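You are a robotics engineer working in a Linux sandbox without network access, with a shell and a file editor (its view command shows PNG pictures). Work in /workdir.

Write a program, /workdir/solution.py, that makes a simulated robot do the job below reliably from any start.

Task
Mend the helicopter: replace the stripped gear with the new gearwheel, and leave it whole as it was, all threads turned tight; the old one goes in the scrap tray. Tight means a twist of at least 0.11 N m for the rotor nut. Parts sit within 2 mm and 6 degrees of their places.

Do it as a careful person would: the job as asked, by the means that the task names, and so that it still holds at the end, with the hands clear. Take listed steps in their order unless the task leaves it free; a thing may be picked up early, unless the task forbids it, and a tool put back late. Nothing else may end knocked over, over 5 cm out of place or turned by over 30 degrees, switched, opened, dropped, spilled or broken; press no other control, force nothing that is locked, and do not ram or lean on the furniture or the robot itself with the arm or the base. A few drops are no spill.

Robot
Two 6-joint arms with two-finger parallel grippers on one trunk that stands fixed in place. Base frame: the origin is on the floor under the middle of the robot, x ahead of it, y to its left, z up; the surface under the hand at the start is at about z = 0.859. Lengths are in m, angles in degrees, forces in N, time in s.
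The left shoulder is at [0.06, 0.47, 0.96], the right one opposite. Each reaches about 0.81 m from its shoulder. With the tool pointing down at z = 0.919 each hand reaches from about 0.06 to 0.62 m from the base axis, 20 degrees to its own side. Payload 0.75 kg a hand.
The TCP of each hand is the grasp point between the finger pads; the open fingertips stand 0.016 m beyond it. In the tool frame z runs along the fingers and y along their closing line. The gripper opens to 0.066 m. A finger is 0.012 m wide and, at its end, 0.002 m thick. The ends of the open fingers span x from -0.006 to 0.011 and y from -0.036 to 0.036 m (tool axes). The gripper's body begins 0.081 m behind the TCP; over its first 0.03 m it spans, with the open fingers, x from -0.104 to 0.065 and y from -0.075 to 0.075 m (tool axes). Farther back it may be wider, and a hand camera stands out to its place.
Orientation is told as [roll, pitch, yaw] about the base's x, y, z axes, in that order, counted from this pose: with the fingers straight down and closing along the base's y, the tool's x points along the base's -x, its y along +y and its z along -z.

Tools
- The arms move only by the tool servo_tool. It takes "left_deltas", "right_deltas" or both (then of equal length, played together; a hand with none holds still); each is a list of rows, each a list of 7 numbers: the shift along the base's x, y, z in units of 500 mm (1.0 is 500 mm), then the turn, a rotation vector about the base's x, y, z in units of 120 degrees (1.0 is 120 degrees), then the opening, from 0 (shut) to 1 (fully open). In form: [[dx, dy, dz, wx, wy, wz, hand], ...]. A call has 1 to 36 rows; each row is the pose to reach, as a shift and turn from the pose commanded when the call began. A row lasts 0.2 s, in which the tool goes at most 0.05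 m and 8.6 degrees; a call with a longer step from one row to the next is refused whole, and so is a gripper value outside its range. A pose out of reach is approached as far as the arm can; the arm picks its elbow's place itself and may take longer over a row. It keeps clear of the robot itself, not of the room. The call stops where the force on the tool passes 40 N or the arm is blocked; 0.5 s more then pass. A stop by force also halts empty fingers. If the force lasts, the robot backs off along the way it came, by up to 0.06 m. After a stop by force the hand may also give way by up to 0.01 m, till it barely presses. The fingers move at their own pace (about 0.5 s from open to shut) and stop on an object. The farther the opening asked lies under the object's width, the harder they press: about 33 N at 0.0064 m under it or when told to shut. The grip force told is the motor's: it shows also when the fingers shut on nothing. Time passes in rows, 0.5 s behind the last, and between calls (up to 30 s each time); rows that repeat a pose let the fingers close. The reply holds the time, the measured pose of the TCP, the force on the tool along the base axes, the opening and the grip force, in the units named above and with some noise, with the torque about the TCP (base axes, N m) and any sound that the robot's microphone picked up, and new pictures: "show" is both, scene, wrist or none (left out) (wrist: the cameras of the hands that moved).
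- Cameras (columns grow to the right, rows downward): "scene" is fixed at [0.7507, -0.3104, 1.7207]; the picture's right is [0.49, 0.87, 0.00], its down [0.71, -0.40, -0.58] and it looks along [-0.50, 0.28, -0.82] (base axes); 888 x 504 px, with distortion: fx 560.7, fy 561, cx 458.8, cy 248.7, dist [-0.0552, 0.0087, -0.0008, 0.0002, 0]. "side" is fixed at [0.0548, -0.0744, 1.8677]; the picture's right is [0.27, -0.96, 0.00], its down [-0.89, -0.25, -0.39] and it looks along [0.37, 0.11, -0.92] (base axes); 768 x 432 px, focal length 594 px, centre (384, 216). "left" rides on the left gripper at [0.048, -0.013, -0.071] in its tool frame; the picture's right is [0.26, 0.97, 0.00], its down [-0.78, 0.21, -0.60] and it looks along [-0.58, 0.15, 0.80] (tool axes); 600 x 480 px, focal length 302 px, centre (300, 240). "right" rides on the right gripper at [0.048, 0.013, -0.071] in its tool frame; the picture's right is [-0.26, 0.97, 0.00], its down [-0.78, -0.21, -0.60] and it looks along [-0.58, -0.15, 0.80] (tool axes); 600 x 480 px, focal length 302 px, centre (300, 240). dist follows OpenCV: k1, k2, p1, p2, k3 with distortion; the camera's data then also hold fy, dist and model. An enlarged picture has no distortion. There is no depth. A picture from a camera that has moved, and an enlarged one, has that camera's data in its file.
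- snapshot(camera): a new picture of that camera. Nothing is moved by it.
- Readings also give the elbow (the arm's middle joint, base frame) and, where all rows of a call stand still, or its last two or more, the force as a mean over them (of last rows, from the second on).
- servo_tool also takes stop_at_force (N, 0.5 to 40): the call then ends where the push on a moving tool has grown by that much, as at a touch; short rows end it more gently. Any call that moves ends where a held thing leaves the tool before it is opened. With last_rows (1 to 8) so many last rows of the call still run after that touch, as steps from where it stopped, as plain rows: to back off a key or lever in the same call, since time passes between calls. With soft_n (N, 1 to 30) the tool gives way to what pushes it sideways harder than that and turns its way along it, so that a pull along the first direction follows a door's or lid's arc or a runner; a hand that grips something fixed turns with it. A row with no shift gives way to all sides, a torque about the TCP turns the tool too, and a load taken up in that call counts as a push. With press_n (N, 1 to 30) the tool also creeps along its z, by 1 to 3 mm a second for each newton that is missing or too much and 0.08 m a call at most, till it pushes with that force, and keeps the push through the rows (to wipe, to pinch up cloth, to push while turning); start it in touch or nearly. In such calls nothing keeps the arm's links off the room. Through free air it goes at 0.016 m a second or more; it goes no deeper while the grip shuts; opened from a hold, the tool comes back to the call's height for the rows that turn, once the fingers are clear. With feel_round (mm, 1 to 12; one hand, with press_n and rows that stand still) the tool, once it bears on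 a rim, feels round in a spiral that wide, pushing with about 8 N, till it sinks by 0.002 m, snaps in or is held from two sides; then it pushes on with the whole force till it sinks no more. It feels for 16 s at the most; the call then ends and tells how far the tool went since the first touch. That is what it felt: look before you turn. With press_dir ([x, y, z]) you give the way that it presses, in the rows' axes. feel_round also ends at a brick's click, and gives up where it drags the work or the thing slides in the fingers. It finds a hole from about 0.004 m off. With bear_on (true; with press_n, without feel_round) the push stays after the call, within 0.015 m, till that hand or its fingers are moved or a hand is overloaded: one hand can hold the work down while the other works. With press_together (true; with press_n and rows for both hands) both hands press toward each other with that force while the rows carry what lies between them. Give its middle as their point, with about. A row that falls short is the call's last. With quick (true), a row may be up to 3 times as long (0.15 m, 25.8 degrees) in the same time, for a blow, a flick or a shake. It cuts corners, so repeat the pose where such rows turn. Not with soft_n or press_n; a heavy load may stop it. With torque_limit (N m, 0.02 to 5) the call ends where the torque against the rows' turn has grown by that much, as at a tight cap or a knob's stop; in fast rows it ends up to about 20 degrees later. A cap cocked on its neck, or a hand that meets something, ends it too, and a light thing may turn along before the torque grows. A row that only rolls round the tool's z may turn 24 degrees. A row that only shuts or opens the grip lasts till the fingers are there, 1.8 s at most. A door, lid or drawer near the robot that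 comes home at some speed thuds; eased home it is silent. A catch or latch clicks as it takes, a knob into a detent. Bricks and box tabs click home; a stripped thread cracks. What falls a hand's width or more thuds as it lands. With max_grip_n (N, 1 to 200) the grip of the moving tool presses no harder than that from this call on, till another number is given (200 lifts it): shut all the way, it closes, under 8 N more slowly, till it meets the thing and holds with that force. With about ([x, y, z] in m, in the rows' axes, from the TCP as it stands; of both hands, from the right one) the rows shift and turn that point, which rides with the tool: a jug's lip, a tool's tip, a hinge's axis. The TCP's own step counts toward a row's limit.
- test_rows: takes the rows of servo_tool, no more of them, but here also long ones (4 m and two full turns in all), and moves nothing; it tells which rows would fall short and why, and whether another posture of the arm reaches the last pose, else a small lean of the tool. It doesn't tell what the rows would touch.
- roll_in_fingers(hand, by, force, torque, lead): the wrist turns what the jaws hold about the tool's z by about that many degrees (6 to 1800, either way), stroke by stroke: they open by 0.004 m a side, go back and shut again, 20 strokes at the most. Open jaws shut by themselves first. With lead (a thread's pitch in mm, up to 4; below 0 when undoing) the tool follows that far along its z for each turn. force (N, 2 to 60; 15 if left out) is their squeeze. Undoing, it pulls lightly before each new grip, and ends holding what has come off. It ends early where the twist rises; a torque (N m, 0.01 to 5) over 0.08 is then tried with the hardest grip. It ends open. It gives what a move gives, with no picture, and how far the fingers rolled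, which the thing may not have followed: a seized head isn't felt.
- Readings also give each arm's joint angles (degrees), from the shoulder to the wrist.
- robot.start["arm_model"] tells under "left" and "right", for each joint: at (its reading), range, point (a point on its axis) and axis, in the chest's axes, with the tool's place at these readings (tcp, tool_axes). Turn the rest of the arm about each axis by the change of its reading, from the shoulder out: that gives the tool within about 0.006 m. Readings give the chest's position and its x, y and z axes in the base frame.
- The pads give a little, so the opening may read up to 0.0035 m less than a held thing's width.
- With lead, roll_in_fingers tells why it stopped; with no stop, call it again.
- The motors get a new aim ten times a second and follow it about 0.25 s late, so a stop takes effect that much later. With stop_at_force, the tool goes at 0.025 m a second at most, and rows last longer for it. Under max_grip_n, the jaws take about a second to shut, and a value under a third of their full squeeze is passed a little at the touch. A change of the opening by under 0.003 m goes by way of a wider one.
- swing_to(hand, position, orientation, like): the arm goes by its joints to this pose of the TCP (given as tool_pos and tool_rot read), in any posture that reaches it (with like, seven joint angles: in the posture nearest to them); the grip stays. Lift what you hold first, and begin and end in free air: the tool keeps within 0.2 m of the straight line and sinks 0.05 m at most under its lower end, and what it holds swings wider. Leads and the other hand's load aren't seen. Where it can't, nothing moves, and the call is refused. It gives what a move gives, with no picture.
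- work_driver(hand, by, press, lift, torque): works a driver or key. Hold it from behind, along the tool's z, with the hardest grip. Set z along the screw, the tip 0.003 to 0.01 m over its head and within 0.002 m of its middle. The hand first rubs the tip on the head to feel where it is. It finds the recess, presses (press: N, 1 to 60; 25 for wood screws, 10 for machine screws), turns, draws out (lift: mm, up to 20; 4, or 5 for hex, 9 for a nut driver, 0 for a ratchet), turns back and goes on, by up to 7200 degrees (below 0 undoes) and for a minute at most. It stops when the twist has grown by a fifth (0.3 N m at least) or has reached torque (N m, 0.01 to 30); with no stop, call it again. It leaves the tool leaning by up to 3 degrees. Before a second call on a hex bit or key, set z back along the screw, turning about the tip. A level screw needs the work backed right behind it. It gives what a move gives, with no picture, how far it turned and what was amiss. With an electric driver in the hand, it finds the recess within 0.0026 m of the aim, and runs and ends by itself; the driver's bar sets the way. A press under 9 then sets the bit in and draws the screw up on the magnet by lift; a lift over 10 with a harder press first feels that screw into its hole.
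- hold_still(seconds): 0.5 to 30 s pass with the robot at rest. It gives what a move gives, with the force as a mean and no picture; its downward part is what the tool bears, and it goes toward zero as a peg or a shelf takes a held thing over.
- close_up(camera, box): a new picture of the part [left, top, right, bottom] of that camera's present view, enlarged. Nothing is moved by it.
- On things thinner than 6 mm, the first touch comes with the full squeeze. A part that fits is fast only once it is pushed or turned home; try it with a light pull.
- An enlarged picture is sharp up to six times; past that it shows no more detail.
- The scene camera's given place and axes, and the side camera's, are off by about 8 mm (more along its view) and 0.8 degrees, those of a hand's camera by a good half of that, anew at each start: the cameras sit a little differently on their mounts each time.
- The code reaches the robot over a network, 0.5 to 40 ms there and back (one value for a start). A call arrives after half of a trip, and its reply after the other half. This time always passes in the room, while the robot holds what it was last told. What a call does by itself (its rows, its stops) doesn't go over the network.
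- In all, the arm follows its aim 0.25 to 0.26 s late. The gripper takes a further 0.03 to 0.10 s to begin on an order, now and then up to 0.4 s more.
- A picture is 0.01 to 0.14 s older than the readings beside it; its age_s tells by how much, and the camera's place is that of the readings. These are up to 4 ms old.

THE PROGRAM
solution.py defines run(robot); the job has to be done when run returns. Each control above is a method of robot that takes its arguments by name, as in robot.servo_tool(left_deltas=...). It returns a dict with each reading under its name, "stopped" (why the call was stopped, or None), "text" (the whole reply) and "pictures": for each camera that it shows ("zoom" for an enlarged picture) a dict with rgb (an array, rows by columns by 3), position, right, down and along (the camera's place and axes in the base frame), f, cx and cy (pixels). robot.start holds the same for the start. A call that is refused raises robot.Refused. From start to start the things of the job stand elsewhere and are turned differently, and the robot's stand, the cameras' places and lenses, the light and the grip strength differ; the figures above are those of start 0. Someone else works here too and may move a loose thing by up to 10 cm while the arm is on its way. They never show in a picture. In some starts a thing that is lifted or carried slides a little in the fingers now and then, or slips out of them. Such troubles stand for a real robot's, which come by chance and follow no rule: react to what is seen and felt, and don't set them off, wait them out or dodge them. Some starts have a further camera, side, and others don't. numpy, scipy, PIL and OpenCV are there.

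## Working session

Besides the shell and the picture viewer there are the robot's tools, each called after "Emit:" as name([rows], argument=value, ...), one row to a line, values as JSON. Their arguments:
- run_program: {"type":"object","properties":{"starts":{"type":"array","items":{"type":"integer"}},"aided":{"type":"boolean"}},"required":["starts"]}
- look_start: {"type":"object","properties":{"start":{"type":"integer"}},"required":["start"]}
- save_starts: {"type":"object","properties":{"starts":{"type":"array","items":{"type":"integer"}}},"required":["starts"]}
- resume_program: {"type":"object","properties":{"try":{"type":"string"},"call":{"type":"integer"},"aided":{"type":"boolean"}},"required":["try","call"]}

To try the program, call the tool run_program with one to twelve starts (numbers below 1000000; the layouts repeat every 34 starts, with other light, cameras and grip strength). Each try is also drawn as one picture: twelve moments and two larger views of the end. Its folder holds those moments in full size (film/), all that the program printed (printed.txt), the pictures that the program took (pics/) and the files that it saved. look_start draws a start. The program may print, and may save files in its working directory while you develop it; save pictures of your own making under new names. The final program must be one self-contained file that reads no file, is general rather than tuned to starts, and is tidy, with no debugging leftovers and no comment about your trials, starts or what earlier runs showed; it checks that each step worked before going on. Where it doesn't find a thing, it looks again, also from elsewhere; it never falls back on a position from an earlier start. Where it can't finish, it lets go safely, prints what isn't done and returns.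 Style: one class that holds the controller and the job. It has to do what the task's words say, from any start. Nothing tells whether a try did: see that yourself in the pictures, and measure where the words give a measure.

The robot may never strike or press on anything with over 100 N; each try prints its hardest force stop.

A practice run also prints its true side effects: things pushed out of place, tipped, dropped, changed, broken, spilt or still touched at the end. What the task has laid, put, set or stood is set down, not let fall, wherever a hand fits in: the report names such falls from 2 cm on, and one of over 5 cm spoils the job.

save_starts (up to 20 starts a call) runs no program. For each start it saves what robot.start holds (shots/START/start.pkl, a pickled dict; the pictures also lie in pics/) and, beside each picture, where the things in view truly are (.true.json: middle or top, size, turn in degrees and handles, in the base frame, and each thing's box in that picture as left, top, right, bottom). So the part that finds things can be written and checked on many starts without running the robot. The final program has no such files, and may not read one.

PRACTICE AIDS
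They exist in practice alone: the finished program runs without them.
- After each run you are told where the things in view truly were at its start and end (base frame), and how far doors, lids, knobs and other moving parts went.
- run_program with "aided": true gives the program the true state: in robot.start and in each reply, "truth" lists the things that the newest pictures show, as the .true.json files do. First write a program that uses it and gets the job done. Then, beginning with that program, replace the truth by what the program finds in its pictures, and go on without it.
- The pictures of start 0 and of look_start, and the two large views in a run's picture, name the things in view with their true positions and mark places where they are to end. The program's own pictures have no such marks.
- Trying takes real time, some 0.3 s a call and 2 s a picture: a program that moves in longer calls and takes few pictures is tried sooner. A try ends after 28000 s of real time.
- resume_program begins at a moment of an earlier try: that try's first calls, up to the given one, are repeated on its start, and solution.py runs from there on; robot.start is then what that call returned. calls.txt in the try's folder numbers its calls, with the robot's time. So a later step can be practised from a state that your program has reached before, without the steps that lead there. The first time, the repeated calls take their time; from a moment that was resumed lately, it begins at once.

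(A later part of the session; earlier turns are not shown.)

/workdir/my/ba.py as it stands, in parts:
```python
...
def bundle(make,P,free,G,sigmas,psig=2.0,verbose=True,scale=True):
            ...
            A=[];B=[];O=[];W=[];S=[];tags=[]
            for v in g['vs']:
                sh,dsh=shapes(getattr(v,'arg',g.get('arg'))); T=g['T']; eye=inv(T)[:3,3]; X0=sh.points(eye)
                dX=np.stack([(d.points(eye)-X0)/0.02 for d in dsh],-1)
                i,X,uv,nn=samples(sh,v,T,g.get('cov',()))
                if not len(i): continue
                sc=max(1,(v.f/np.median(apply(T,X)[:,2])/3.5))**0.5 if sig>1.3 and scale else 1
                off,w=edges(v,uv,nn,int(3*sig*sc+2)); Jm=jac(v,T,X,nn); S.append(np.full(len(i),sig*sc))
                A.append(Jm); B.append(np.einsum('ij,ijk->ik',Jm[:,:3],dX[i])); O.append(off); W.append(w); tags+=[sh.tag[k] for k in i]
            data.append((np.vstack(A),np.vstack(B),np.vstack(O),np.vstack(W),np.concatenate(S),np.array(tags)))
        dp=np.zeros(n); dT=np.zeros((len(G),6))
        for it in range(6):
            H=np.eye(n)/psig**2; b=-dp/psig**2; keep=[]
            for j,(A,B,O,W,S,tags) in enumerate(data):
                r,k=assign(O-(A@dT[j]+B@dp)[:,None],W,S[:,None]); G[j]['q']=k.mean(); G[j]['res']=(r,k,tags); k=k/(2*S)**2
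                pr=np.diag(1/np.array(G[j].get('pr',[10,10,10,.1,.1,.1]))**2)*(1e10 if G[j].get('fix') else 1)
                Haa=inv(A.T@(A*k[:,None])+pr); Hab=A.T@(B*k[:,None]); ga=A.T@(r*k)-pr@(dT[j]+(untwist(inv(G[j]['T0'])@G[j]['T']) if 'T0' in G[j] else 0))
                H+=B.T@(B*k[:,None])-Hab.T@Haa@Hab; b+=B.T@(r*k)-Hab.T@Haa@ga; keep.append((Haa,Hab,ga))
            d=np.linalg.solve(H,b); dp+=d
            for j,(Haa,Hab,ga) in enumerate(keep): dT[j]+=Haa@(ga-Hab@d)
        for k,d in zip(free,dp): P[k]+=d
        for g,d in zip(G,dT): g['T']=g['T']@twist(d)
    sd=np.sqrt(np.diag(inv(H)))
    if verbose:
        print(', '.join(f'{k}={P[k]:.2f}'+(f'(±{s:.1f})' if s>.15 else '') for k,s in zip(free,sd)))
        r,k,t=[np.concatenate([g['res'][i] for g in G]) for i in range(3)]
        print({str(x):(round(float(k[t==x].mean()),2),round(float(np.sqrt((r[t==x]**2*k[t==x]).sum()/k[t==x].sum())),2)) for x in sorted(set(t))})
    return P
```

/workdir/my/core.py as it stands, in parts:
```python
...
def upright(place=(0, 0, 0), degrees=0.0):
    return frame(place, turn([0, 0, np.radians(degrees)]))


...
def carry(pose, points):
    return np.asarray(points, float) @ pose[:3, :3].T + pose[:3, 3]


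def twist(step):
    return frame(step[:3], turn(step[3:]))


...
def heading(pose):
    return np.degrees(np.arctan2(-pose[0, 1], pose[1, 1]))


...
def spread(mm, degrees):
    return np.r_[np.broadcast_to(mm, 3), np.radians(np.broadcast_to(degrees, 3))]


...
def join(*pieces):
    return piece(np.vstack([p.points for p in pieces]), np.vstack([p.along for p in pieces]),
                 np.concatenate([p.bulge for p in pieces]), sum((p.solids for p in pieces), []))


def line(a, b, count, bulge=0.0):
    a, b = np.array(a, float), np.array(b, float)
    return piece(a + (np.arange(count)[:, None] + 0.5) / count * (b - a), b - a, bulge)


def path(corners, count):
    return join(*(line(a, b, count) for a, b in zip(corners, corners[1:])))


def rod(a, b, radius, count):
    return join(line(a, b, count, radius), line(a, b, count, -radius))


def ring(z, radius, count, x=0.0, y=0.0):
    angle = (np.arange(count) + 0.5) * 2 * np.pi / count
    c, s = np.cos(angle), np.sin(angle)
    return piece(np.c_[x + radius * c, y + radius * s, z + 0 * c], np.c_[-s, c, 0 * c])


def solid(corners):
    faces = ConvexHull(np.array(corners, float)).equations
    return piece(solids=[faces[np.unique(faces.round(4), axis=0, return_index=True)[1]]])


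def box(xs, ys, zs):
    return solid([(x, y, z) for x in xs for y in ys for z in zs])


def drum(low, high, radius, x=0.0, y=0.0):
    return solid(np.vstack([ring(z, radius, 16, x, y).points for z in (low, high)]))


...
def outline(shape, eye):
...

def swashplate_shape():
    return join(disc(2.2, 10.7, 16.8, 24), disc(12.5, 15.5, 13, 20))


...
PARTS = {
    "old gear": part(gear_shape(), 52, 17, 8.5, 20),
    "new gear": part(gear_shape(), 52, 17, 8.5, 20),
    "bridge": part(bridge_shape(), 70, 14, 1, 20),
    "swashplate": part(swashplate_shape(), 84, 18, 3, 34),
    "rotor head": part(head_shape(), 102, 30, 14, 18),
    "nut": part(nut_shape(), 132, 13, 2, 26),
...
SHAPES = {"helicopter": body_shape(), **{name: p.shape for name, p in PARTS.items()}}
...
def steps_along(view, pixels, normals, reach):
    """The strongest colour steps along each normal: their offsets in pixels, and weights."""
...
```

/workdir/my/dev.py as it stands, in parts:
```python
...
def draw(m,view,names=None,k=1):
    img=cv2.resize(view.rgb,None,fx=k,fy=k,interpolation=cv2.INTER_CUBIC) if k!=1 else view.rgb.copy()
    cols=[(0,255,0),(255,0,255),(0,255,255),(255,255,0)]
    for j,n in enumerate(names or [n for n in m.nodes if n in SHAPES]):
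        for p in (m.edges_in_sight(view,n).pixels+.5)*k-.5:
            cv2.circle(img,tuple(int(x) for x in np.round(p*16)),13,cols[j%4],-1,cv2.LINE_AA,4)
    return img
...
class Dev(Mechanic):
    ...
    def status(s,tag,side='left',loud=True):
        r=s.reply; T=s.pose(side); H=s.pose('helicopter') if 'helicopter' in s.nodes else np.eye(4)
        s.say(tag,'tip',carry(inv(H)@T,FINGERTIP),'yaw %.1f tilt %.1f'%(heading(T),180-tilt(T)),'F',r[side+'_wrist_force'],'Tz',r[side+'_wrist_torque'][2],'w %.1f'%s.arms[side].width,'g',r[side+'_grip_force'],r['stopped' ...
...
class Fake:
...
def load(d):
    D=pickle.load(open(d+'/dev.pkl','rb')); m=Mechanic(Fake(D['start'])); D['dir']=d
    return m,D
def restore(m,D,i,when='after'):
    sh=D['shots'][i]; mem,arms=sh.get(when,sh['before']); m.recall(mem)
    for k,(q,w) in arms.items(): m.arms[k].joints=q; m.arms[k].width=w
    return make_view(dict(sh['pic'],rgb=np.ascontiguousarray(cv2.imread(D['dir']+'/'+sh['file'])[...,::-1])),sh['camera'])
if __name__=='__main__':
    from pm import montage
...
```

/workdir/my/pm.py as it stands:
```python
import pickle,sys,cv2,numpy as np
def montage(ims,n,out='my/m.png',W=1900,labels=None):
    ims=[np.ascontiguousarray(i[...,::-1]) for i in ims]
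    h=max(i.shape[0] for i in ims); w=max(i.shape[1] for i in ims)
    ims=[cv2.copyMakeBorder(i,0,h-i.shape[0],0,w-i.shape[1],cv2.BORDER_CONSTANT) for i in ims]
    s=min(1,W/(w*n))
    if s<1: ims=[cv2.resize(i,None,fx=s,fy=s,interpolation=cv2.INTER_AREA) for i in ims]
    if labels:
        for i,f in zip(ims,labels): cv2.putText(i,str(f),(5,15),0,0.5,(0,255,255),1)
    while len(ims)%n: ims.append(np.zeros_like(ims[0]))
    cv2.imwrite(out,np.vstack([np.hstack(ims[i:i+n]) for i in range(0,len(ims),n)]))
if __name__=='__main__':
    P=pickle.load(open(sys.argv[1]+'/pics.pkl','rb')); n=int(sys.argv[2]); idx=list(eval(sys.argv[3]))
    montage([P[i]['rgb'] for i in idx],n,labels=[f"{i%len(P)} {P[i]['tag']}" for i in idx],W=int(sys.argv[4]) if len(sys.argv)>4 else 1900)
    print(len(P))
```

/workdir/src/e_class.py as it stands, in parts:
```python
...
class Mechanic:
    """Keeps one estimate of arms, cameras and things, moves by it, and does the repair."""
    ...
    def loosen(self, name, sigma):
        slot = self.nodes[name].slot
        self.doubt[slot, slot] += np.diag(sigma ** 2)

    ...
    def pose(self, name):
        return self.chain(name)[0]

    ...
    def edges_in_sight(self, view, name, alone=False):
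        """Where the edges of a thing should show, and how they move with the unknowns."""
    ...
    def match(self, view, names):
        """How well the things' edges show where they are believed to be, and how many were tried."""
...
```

View /workdir/my/m.png

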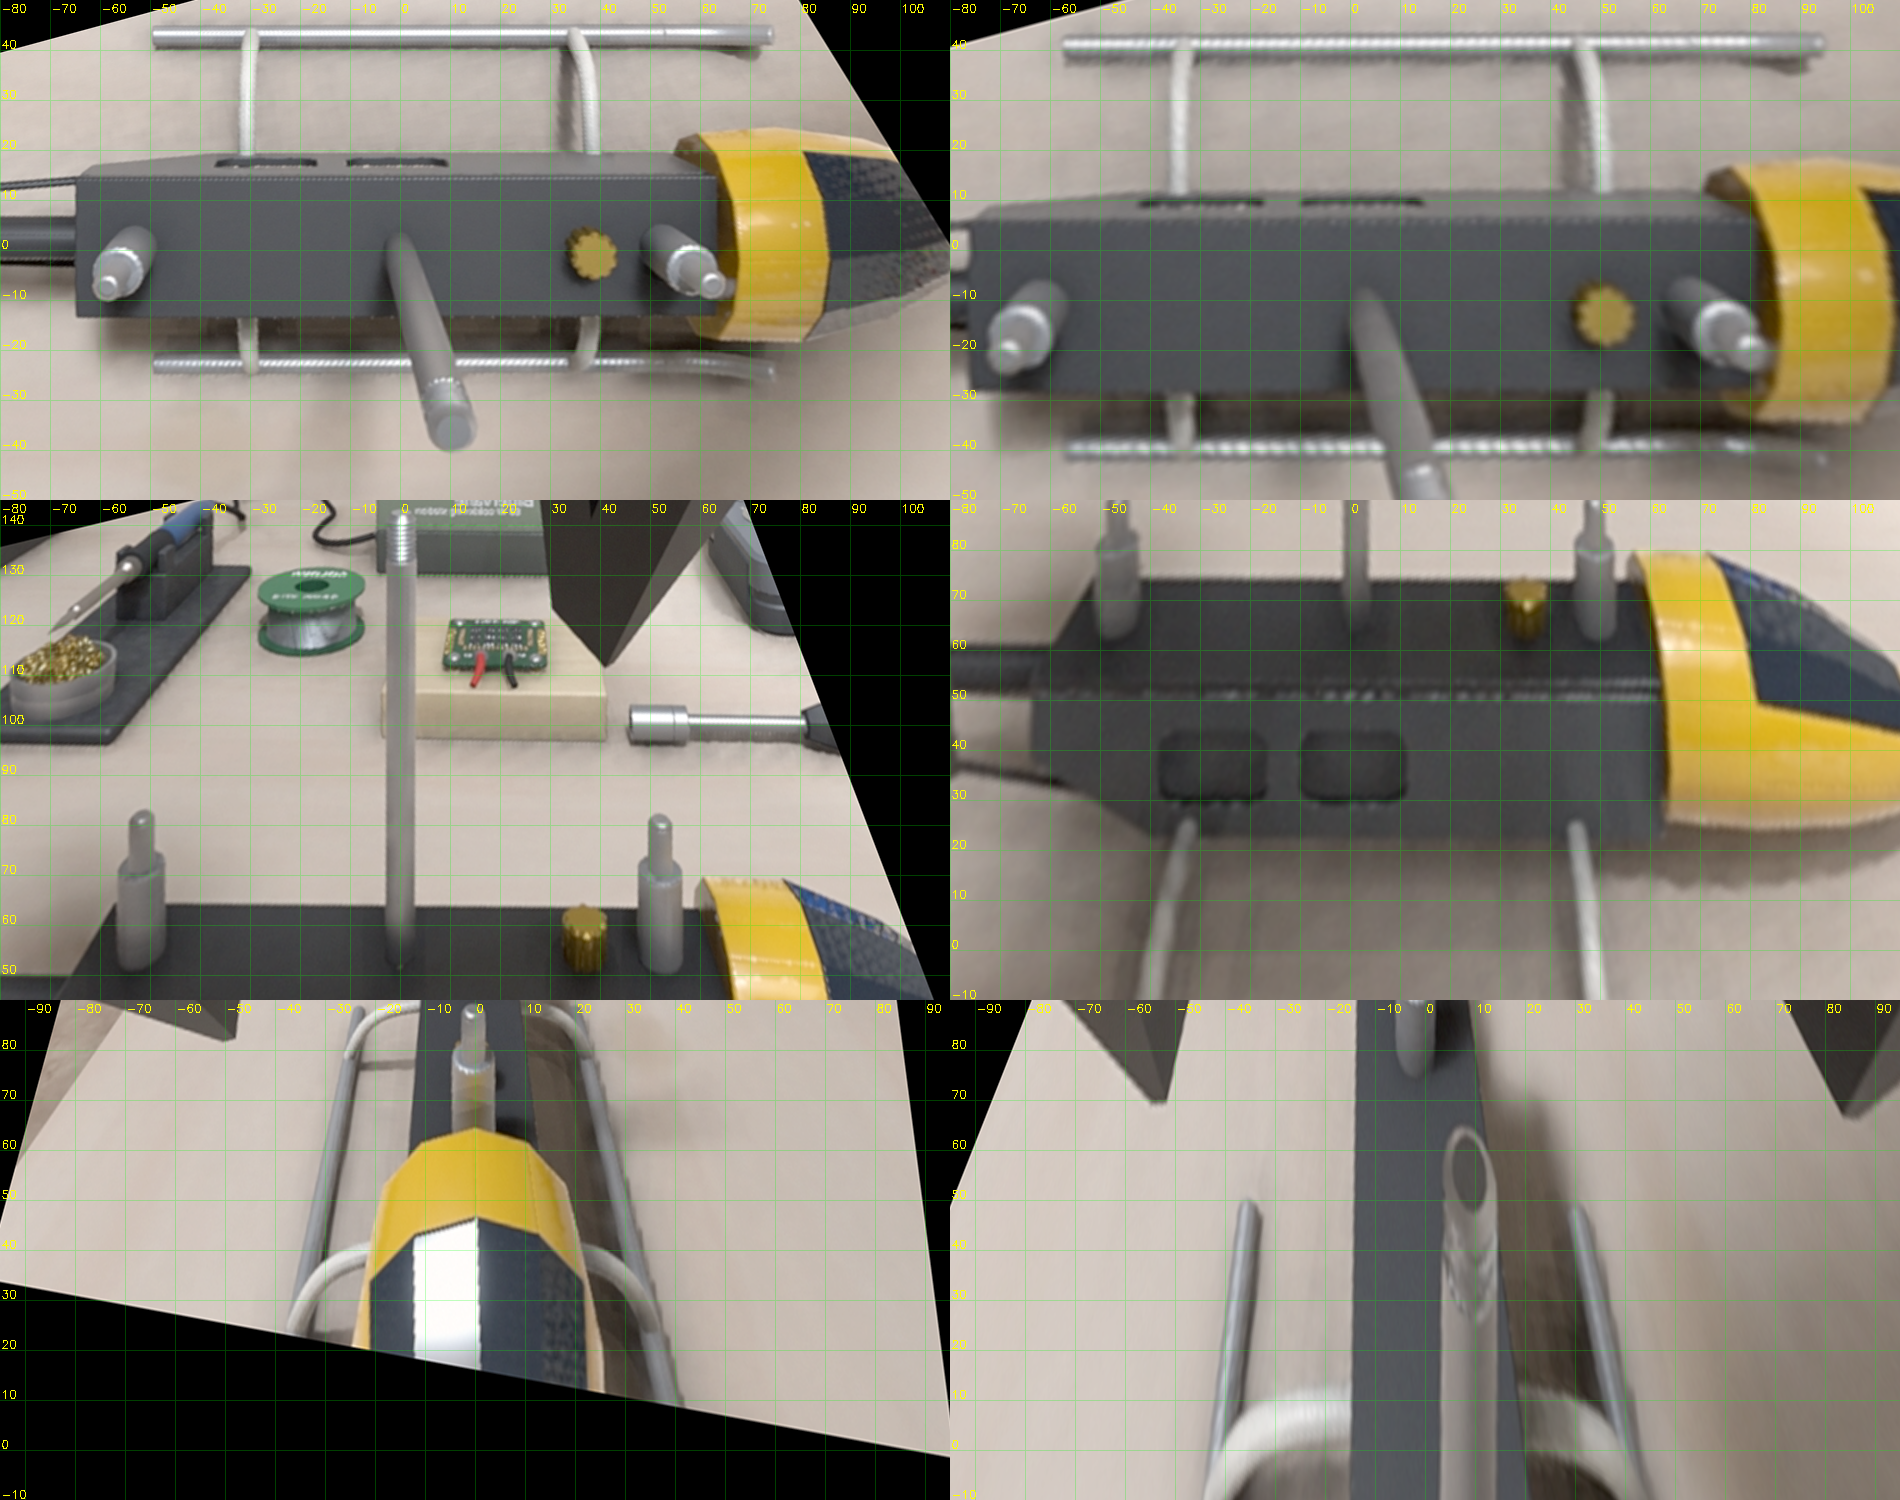

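```bash
cd /workdir && cat > my/dims.py <<'E'
from dev import *
from pm import montage
def body(g):
    p=[rod((0,-70,g.bz),(0,-240,g.bz),g.br,16), rod((0,0,54),(0,0,131),g.mr,12), ring(141,g.mt,8),
       line((-g.fx,g.fy,g.fz),(g.fx,g.fy,g.fz),5), ring(g.piz,g.pir,10,0,g.piy),
       solid([(x,y,z) for x in(-14,14) for y,z in[(62,22),(62,52),(-64,52),(-64,38),(-40,22)]]),
       solid([(s*x,y,z) for s in(1,-1) for x,y,z in[(0,62,64),(10,62,61),(18,62,53),(20,62,43),(10,62,25),(0,80,64),(12,80,60),(22,80,43),(10,80,22),(0,131,33),(12,115,38)]]),
       drum(52,141,2.8)]
    for s in(1,-1):
        p+=[rod((s*40,-55,2.5),(s*40,68,2.5),g.skr,14), line((s*g.fx,g.fy,g.fz),(s*g.fx,60,g.fz),14),
            line((s*g.fx,-40,g.fb),(s*g.fx,60,g.fb),10), line((s*g.fx,g.fy,g.fc),(s*g.fx,g.fd,g.fb),3),
            ring(70,g.por,10,0,s*g.poy), rod((0,s*g.poy,54),(0,s*g.poy,68),g.por,3), drum(52,70,4.5,0,s*52), ring(g.pnz,g.pnr,6,0,s*g.poy),
            path([(0,g.cy0,g.c0),(s*g.c1x,g.cy0,g.c1z),(s*g.c2x,g.cy0,g.c2z),(s*g.c3x,g.cy0,g.c3z)],3),
            path([(0,g.cy1,g.d0),(s*g.d1x,g.cy1,g.d1z),(s*g.d2x,g.cy1,g.d2z)],3)]
        for y in(g.sy0,g.sy1):
            p+=[rod((s*17,y,g.sz0),(s*29,y,g.sz1),g.sr,2), rod((s*31,y,g.sz2),(s*38,y,g.sz3),g.sr,2)]
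    return join(*p)
BODY=dict(bz=42,br=4.1,mr=2.9,mt=1.8,fx=14,fy=-64,fz=52,piz=61,pir=4.5,piy=37,skr=2.5,fb=22,fc=38,fd=-40,por=4.5,poy=52,pnz=81,pnr=1.5,cy0=62,c0=64,c1x=10.5,c1z=61.3,c2x=18,c2z=53.5,c3x=21,c3z=43,
  cy1=79,d0=64,d1x=11.5,d1z=61,d2x=20,d2z=53,sy0=-35,sy1=45,sz0=23,sz1=19,sz2=17,sz3=8,sr=2)
def gear(g):
    p=[ring(g.dz,g.r,30),ring(0,g.r0,30),drum(0,g.dz,30),ring(17,g.hr,16),ring(g.dz,g.hr,12),drum(6,17,10),ring(17,g.b,8)]
    for a in np.radians(g.ph+60*np.arange(6)): p.append(ring(g.dz,g.er,8,g.eo*np.cos(a),g.eo*np.sin(a)))
    return join(*p)
GEAR=dict(dz=6,r=31,r0=31,hr=10,b=3.3,er=4.5,eo=20,ph=0)
def bridge(g):
    p=[box((-10,10),(-58,58),(0,5)),ring(14,g.hr,16),ring(g.z,g.hr,12),drum(5,14,10),ring(14,g.b,8)]
    for s in(1,-1):
        p+=[line((s*g.x,-54,z),(s*g.x,54,z),14) for z in(0,g.z)]
        p+=[path([(-g.x,s*(g.y-g.c),g.z),(g.c-g.x,s*g.y,g.z),(g.x-g.c,s*g.y,g.z),(g.x,s*(g.y-g.c),g.z)],2),ring(g.z,g.pr,6,0,s*g.py)]
    return join(*p)
BRIDGE=dict(hr=10,z=5,b=3.3,x=10,y=60,c=3.5,pr=2.8,py=52)
def swash(g):
    p=[ring(g.z0,g.r,24),ring(g.z1,g.r,24),drum(g.z0,g.z1,16.8),ring(g.z2,g.fr,20),ring(g.z3,g.fr,20),drum(g.z2,g.z3,13),ring(18,g.cr,14),drum(15,18,8),ring(18,g.b,8)]
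    for a in np.radians(g.ph+120*np.arange(3)): p.append(ring(g.bz,g.br,6,g.bo*np.cos(a),g.bo*np.sin(a)))
    return join(*p)
SWASH=dict(z0=2.2,z1=10.7,r=16.8,z2=12.5,z3=15.5,fr=13,cr=8,b=3.3,bz=6.5,br=2.4,bo=21.5,ph=30)
def head(g):
    p=[rod((0,0,1),(0,0,16),g.hr,4),drum(0,30,9),ring(30,g.hr,16),ring(0,g.hr,12),ring(30,g.b,8)]
    for s in(1,-1):
        p+=[path([(g.gx,s*10,g.g1),(g.gx,s*g.gy,g.g1),(-g.gx,s*g.gy,g.g1),(-g.gx,s*10,g.g1)],4), box((-4.7,4.7),(s*5,s*35.7),(17.7,26.2)),
            solid([(s*x,s*y,z) for z in(21,23) for x,y in[(6.5,34),(-4,34),(-15.5,60),(-15.5,168),(0,176),(6.5,172)]]),
            path([(s*g.p0,g.py,g.pz),(s*g.p1,g.py,g.pz),(s*g.p1,-g.py,g.pz),(s*g.p0,-g.py,g.pz),(s*g.p0,g.py,g.pz)],4), box((s*54,s*78),(-9.4,9.4),(6.8,9.2)),
            rod((s*12,0,g.fz),(s*52,0,g.fz),g.fr,4)]
        p+=[line((x,s*10,g.g0),(x,s*34,g.g0),4) for x in(g.gx,-g.gx)]
        p+=[line((s*x,s*62,g.bz),(s*x,s*160,g.bz),10) for x in(g.b0,g.b1)]
        p+=[line((s*g.b0,s*y,23.2),(s*g.b1,s*y,23.2),4) for y in(g.s0,g.s1)]
    return join(*p)
HEAD=dict(hr=9,b=3.3,gx=4.7,g1=26.2,gy=35.7,g0=17.7,p0=54,p1=78,py=9.4,pz=9.2,fz=8,fr=1.2,bz=22.2,b0=6.45,b1=-15.45,s0=150.5,s1=160.9)
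def nut(g): return join(ring(g.z0,g.r,24),ring(13,g.r,24),drum(g.z0,13,12.7),ring(13,g.b,10),rod((0,0,5),(0,0,12),g.r,2))
NUT=dict(z0=4.3,r=12.7,b=3.25)
M={'helicopter':(body,BODY),'new gear':(gear,GEAR),'old gear':(gear,GEAR),'bridge':(bridge,BRIDGE),'swashplate':(swash,SWASH),'rotor head':(head,HEAD),'nut':(nut,NUT)}
mk=lambda f,P:f(SimpleNamespace(**P))
def bundle(name,groups,free,widths=(4,3,2,1.5,1.2)):
    f,P=M[name]
    for width in widths:
        SHAPES[name]=sh=mk(f,P); so=core.solid
        ds=[mk(f,dict(P,**{k:P[k]+.02})) for k in free]; data=[]
        for g in groups:
            m=g['m']; A=[];B=[];O=[];W=[]
            for v in g['views']:
                e=m.edges_in_sight(v,name)
                if len(e.pixels)<5: continue
                eye=carry(inv(m.pose(name)),m.pose(v.camera)[:3,3]); X=outline(sh,eye); idx=[np.argmin(norm(X-l,axis=1)) for l in e.local]
                dX=np.stack([(outline(d,eye)-X)[idx]/.02 for d in ds],-1); a=e.slopes[:,m.nodes[name].slot]
                off,w=steps_along(v,e.pixels,e.normals,int(3*width+2)); A.append(a); B.append(np.einsum('ij,ijk->ik',a[:,:3],dX)); O.append(off); W.append(w)
            if A: data.append((g,*map(np.vstack,(A,B,O,W))))
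        n=len(free); dp=np.zeros(n); dT=np.zeros((len(data),6)); pr=np.diag(1/spread((1,1,.5),(.25,.25,3))**2)
        for it in range(6):
            H=np.eye(n)/4; b=-dp/4; keep=[]; K=[]
            for j,(g,A,B,O,W) in enumerate(data):
                left=O-(A@dT[j]+B@dp)[:,None]; s=W*np.exp(-.5*(left/width)**2); mass=s.sum(1); r=(s*left).sum(1)/(mass+1e-9); k=mass/(mass+.15); K.append(k.mean()); k=k/(2*width)**2
                Haa=inv(A.T@(A*k[:,None])+pr); Hab=A.T@(B*k[:,None]); ga=A.T@(r*k)-pr@(dT[j]+g['acc'])
                H+=B.T@(B*k[:,None])-Hab.T@Haa@Hab; b+=B.T@(r*k)-Hab.T@Haa@ga; keep.append((Haa,Hab,ga))
            d=solve(H,b); dp+=d
            for j,(Haa,Hab,ga) in enumerate(keep): dT[j]+=Haa@(ga-Hab@d)
        for k,d in zip(free,dp): P[k]+=d
        for (g,*_),d in zip(data,dT): nd=g['m'].nodes[name]; nd.pose=nd.pose@twist(d); g['acc']=g['acc']+d
    SHAPES[name]=mk(f,P); sd=np.sqrt(np.diag(inv(H)))
    print(name,len(data),round(np.mean(K),2),', '.join(f'{k}={P[k]:.2f}'+(f'(±{s:.1f})' if s>.2 else '') for k,s in zip(free,sd)))
def groups(d,idx):
    out=[]
    for i in idx:
        m,D=load(d) if not out else (Mechanic(Fake(D['start'])),D); v=restore(m,D,i); vs=[v]
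        if i+1<len(D['shots']) and D['shots'][i+1]['n']==D['shots'][i]['n']+1 and D['shots'][i+1]['pic']['f']>400: vs.append(restore(m,D,i+1))
        out.append(dict(m=m,views=vs,acc=np.zeros(6)))
    return out
if __name__=='__main__':
    R='runs/013_start0'; ims=[]
    for n,(f,P) in M.items(): SHAPES[n]=mk(f,P)
    for name,idx in [('helicopter',[37,39,41,43,45,47,49,51,29]),('new gear',[53,55,57]),('old gear',[29,31,36,33,45]),('nut',[59,61,63,4,1]),('swashplate',[65,67,69,13,15,17,20]),('bridge',[71,73,75,21,23,25,28]),('rotor head',[77,79,81,5,7,9,12,11])]:
        G=groups(R,idx); f,P=M[name]
        if 'ph' in P:
            for g in G:
                nd=g['m'].nodes[name]; p0=nd.pose; sc=[]
                for a in range(0,60 if 'gear' in name else 120,3):
                    nd.pose=p0@upright(degrees=a); sc.append(g['m'].match(g['views'][0],[name])[0])
                a=3*np.argmax(sc); nd.pose=p0@upright(degrees=a); print(a,round(heading(g['m'].pose(name))),end='; ')
        bundle(name,G,[k for k in P if k!='ph'])
        ims+=[draw(G[j]['m'],G[j]['views'][-1],[name]) for j in ((0,4,5) if name=='helicopter' else (1,))]
    montage(ims,3,out='/workdir/my/m.png')
E
time python3 my/dims.py
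```

```text
helicopter 9 0.78 bz=42.31(±0.3), br=4.21, mr=2.97, mt=2.03, fx=13.84, fy=-64.50, fz=50.06(±0.2), piz=59.71(±0.2), pir=4.19, piy=37.03, skr=0.98, fb=20.52(±0.3), fc=36.08(±0.9), fd=-39.51(±1.3), por=4.53, poy=52.07, pnz=79.84, pnr=2.18, cy0=62.72, c0=64.29(±0.5), c1x=10.51(±0.8), c1z=61.12(±0.6), c2x=18.20(±0.5), c2z=52.64(±0.9), c3x=20.53(±0.6), c3z=42.86(±1.9), cy1=80.20, d0=63.51(±0.5), d1x=10.92(±0.9), d1z=60.45(±0.6), d2x=18.93(±1.4), d2z=51.90(±1.5), sy0=-34.26, sy1=44.05, sz0=21.64(±0.7), sz1=18.31(±0.6), sz2=17.04(±0.6), sz3=9.40(±0.7), sr=0.00
27 27; 27 27; 27 27; new gear 3 0.64 dz=7.29(±0.2), r=32.03, r0=32.48, hr=10.00, b=3.27, er=4.48, eo=20.57
30 29; 30 29; 36 35; 39 38; 36 35; old gear 5 0.66 dz=6.09(±0.2), r=31.66, r0=31.67, hr=9.95, b=3.35, er=4.41, eo=20.42
nut 5 0.8 z0=4.91(±0.3), r=12.57, b=3.42
0 90; 0 90; 117 -153; 6 6; 33 33; 66 66; 0 90; swashplate 7 0.77 z0=2.46(±0.4), z1=10.77, r=16.78, z2=15.95, z3=15.95, fr=13.04, cr=8.00, b=3.38, bz=3.43(±0.3), br=1.31, bo=20.85
bridge 7 0.77 hr=9.99, z=4.73(±0.2), b=3.38, x=10.04, y=60.19(±0.3), c=3.91(±0.4), pr=2.81, py=52.15
rotor head 8 0.75 hr=8.89, b=3.36, gx=4.74, g1=26.11, gy=35.79, g0=18.57(±0.4), p0=53.71, p1=77.53(±0.3), py=9.19, pz=9.99(±0.3), fz=9.34(±0.2), fr=0.41, bz=19.09(±1.3), b0=7.22(±0.3), b1=-14.96(±0.7), s0=152.12(±0.7), s1=160.70(±0.8)
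real	0m28.769s
user	0m24.831s
sys	0m0.635s
```

View /workdir/my/m.png

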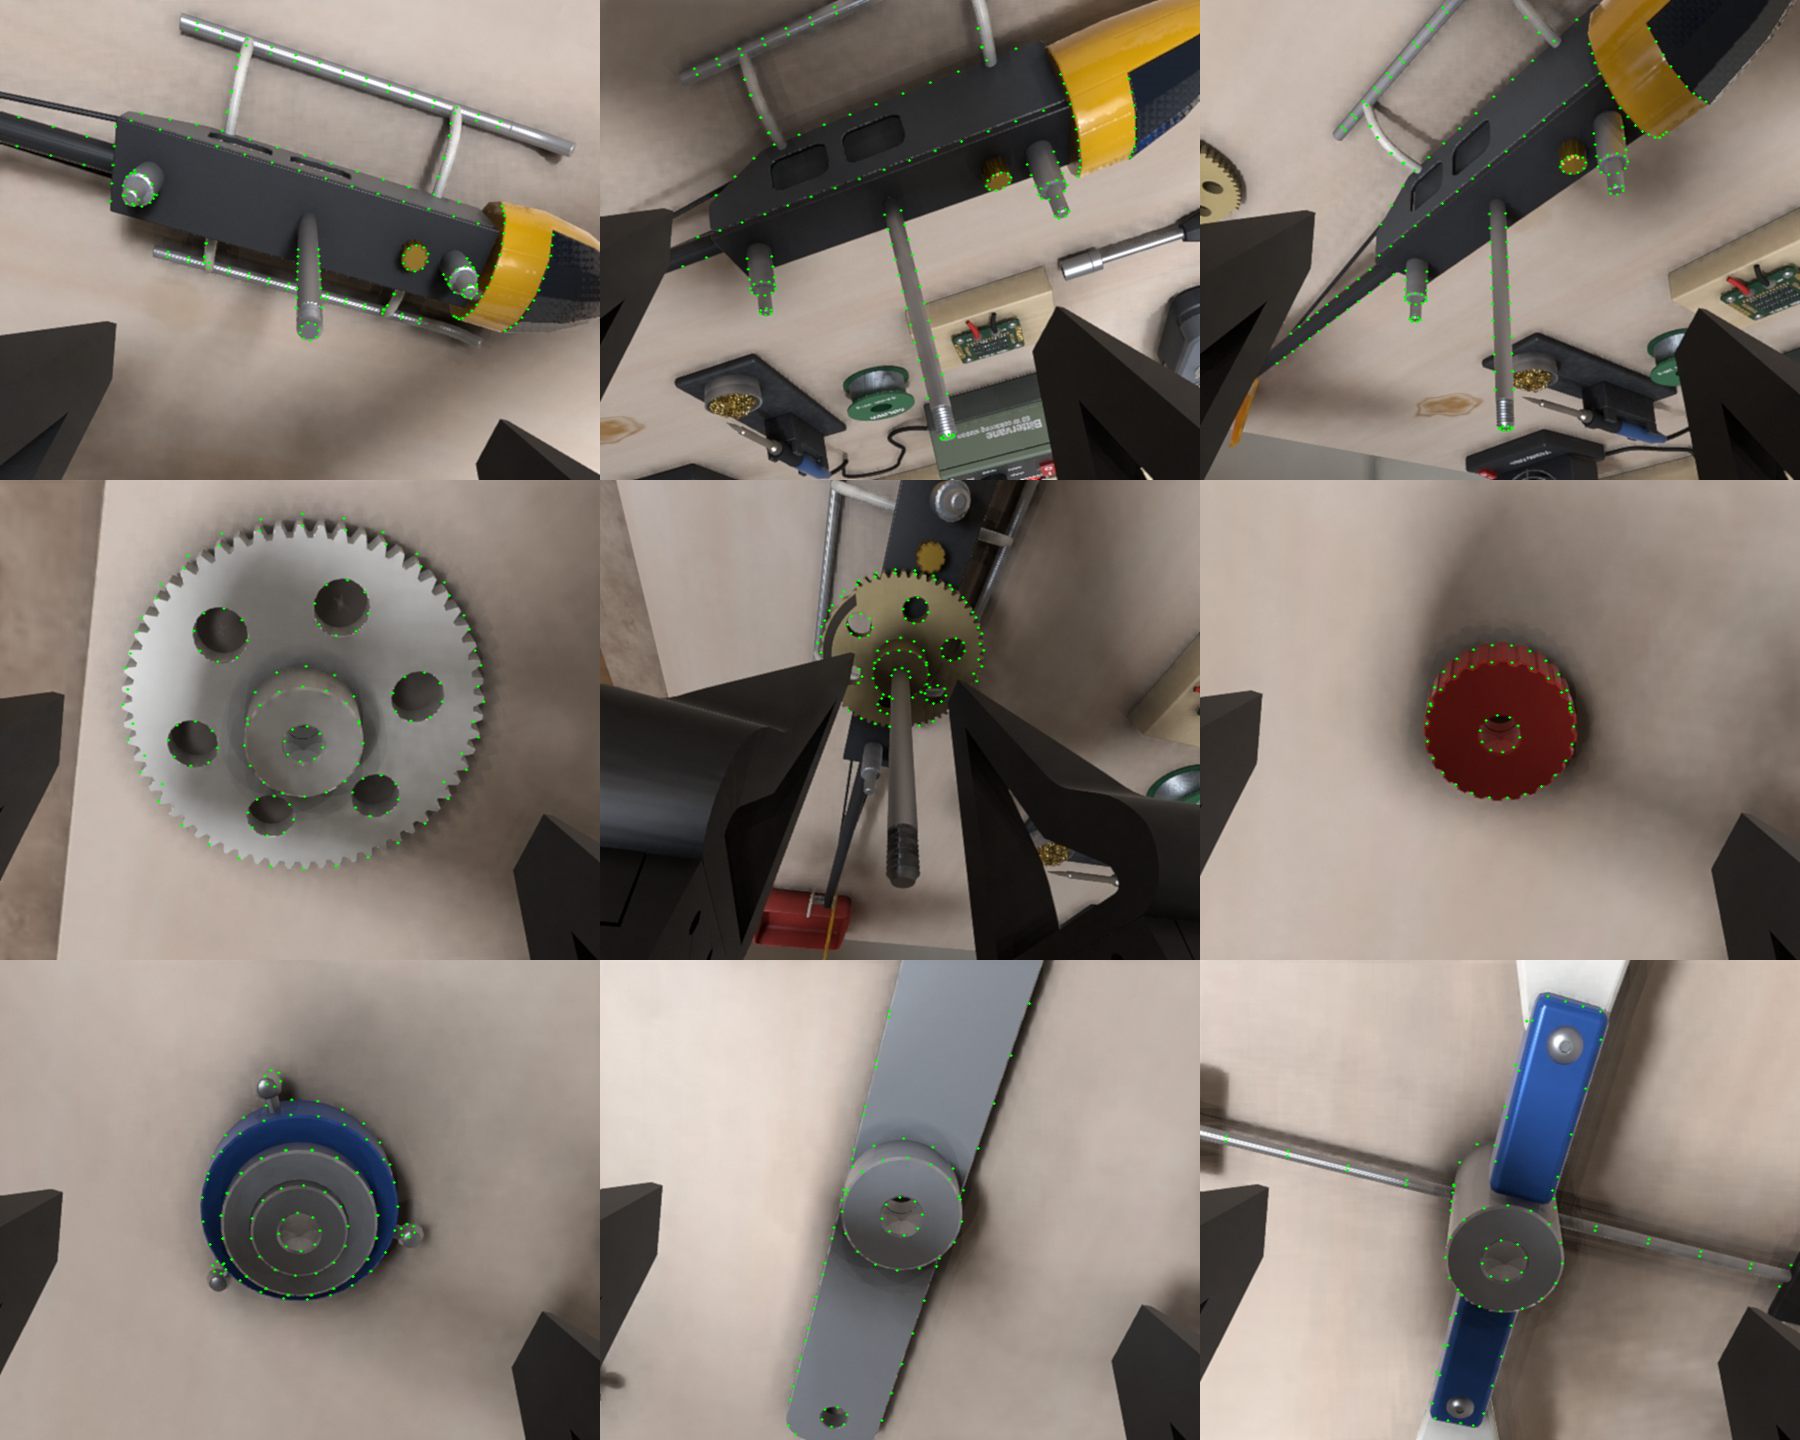

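```bash
cd /workdir && python3 - <<'E'
s=open('my/dims.py').read()
s=s.replace("p.append(ring(g.bz,g.br,6,g.bo*np.cos(a),g.bo*np.sin(a)))","c=np.array([g.bo*np.cos(a),g.bo*np.sin(a),g.bz]); p+=[rod(c-d,c+d,g.br,1) for d in np.eye(3)[:2]*.1]")
s=s.replace("widths=(4,3,2,1.5,1.2)","widths=(2,1.5,1.2,1,1,1)").replace("if k!='ph'])","if k not in('ph','skr','sr') and (name,k)!=('rotor head','fr')])")
s=s.replace("GEAR=dict(dz=6,r=31,r0=31,hr=10,b=3.3,er=4.5,eo=20,ph=0)","GEAR=dict(dz=7,r=31.8,r0=31.8,hr=10,b=3.35,er=4.5,eo=20.5,ph=0)").replace("fz=52,piz=61","fz=51.5,piz=60.5").replace("pnz=81,pnr=1.5","pnz=80.5,pnr=2").replace("cy1=79","cy1=80").replace("sy0=-35,sy1=45","sy0=-34.3,sy1=44.2")
s=s.replace("; print(a,round(heading(g['m'].pose(name))),end='; ')","").replace("bz=6.5,br=2.4,bo=21.5","bz=6.5,br=2.2,bo=21.2")
s=s.replace("        bundle(name,G,","        for g in G:\n            g['m'].loosen(name,spread(.7,(.2,.2,1))); g['m'].fit(g['views'],[name])\n        bundle(name,G,")
open('my/dims.py','w').write(s)
E
python3 my/dims.py
```

```text
helicopter 9 0.74 bz=42.51(±0.3), br=4.11, mr=2.96, mt=1.99, fx=13.75, fy=-63.86, fz=51.92, piz=59.90(±0.2), pir=4.16, piy=36.92, fb=20.64(±0.3), fc=35.87(±0.8), fd=-39.50(±1.2), por=4.54, poy=51.94, pnz=80.00, pnr=2.18, cy0=62.52, c0=64.41(±0.4), c1x=10.40(±0.7), c1z=61.40(±0.6), c2x=18.24(±0.4), c2z=52.80(±0.8), c3x=20.54(±0.5), c3z=42.87(±1.9), cy1=79.98, d0=63.73(±0.4), d1x=10.91(±0.7), d1z=60.71(±0.5), d2x=19.06(±1.4), d2z=52.00(±1.5), sy0=-32.01, sy1=45.75, sz0=22.19(±0.6), sz1=19.89(±0.5), sz2=19.27(±0.5), sz3=10.32(±0.6)
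new gear 3 0.62 dz=7.41(±0.2), r=31.78, r0=31.86, hr=9.91, b=3.25, er=4.45, eo=20.41
old gear 5 0.66 dz=7.11, r=31.79, r0=31.54, hr=9.88, b=3.28, er=4.44, eo=20.36
nut 5 0.77 z0=4.81(±0.3), r=12.63, b=3.44
swashplate 7 0.75 z0=2.41(±0.3), z1=10.81, r=16.77, z2=15.94, z3=15.94, fr=13.04, cr=8.02, b=3.35, bz=6.77(±0.3), br=2.17, bo=20.91
bridge 7 0.75 hr=10.00, z=4.76(±0.2), b=3.37, x=10.03, y=60.15(±0.3), c=3.87(±0.3), pr=2.82, py=52.12
rotor head 8 0.72 hr=8.89, b=3.34, gx=4.74, g1=26.09, gy=35.76, g0=18.50(±0.4), p0=53.78, p1=77.66(±0.2), py=9.30, pz=9.69(±0.2), fz=9.44, bz=19.53(±1.2), b0=7.19(±0.2), b1=-15.39(±0.6), s0=151.61(±0.6), s1=160.16(±0.7)
```

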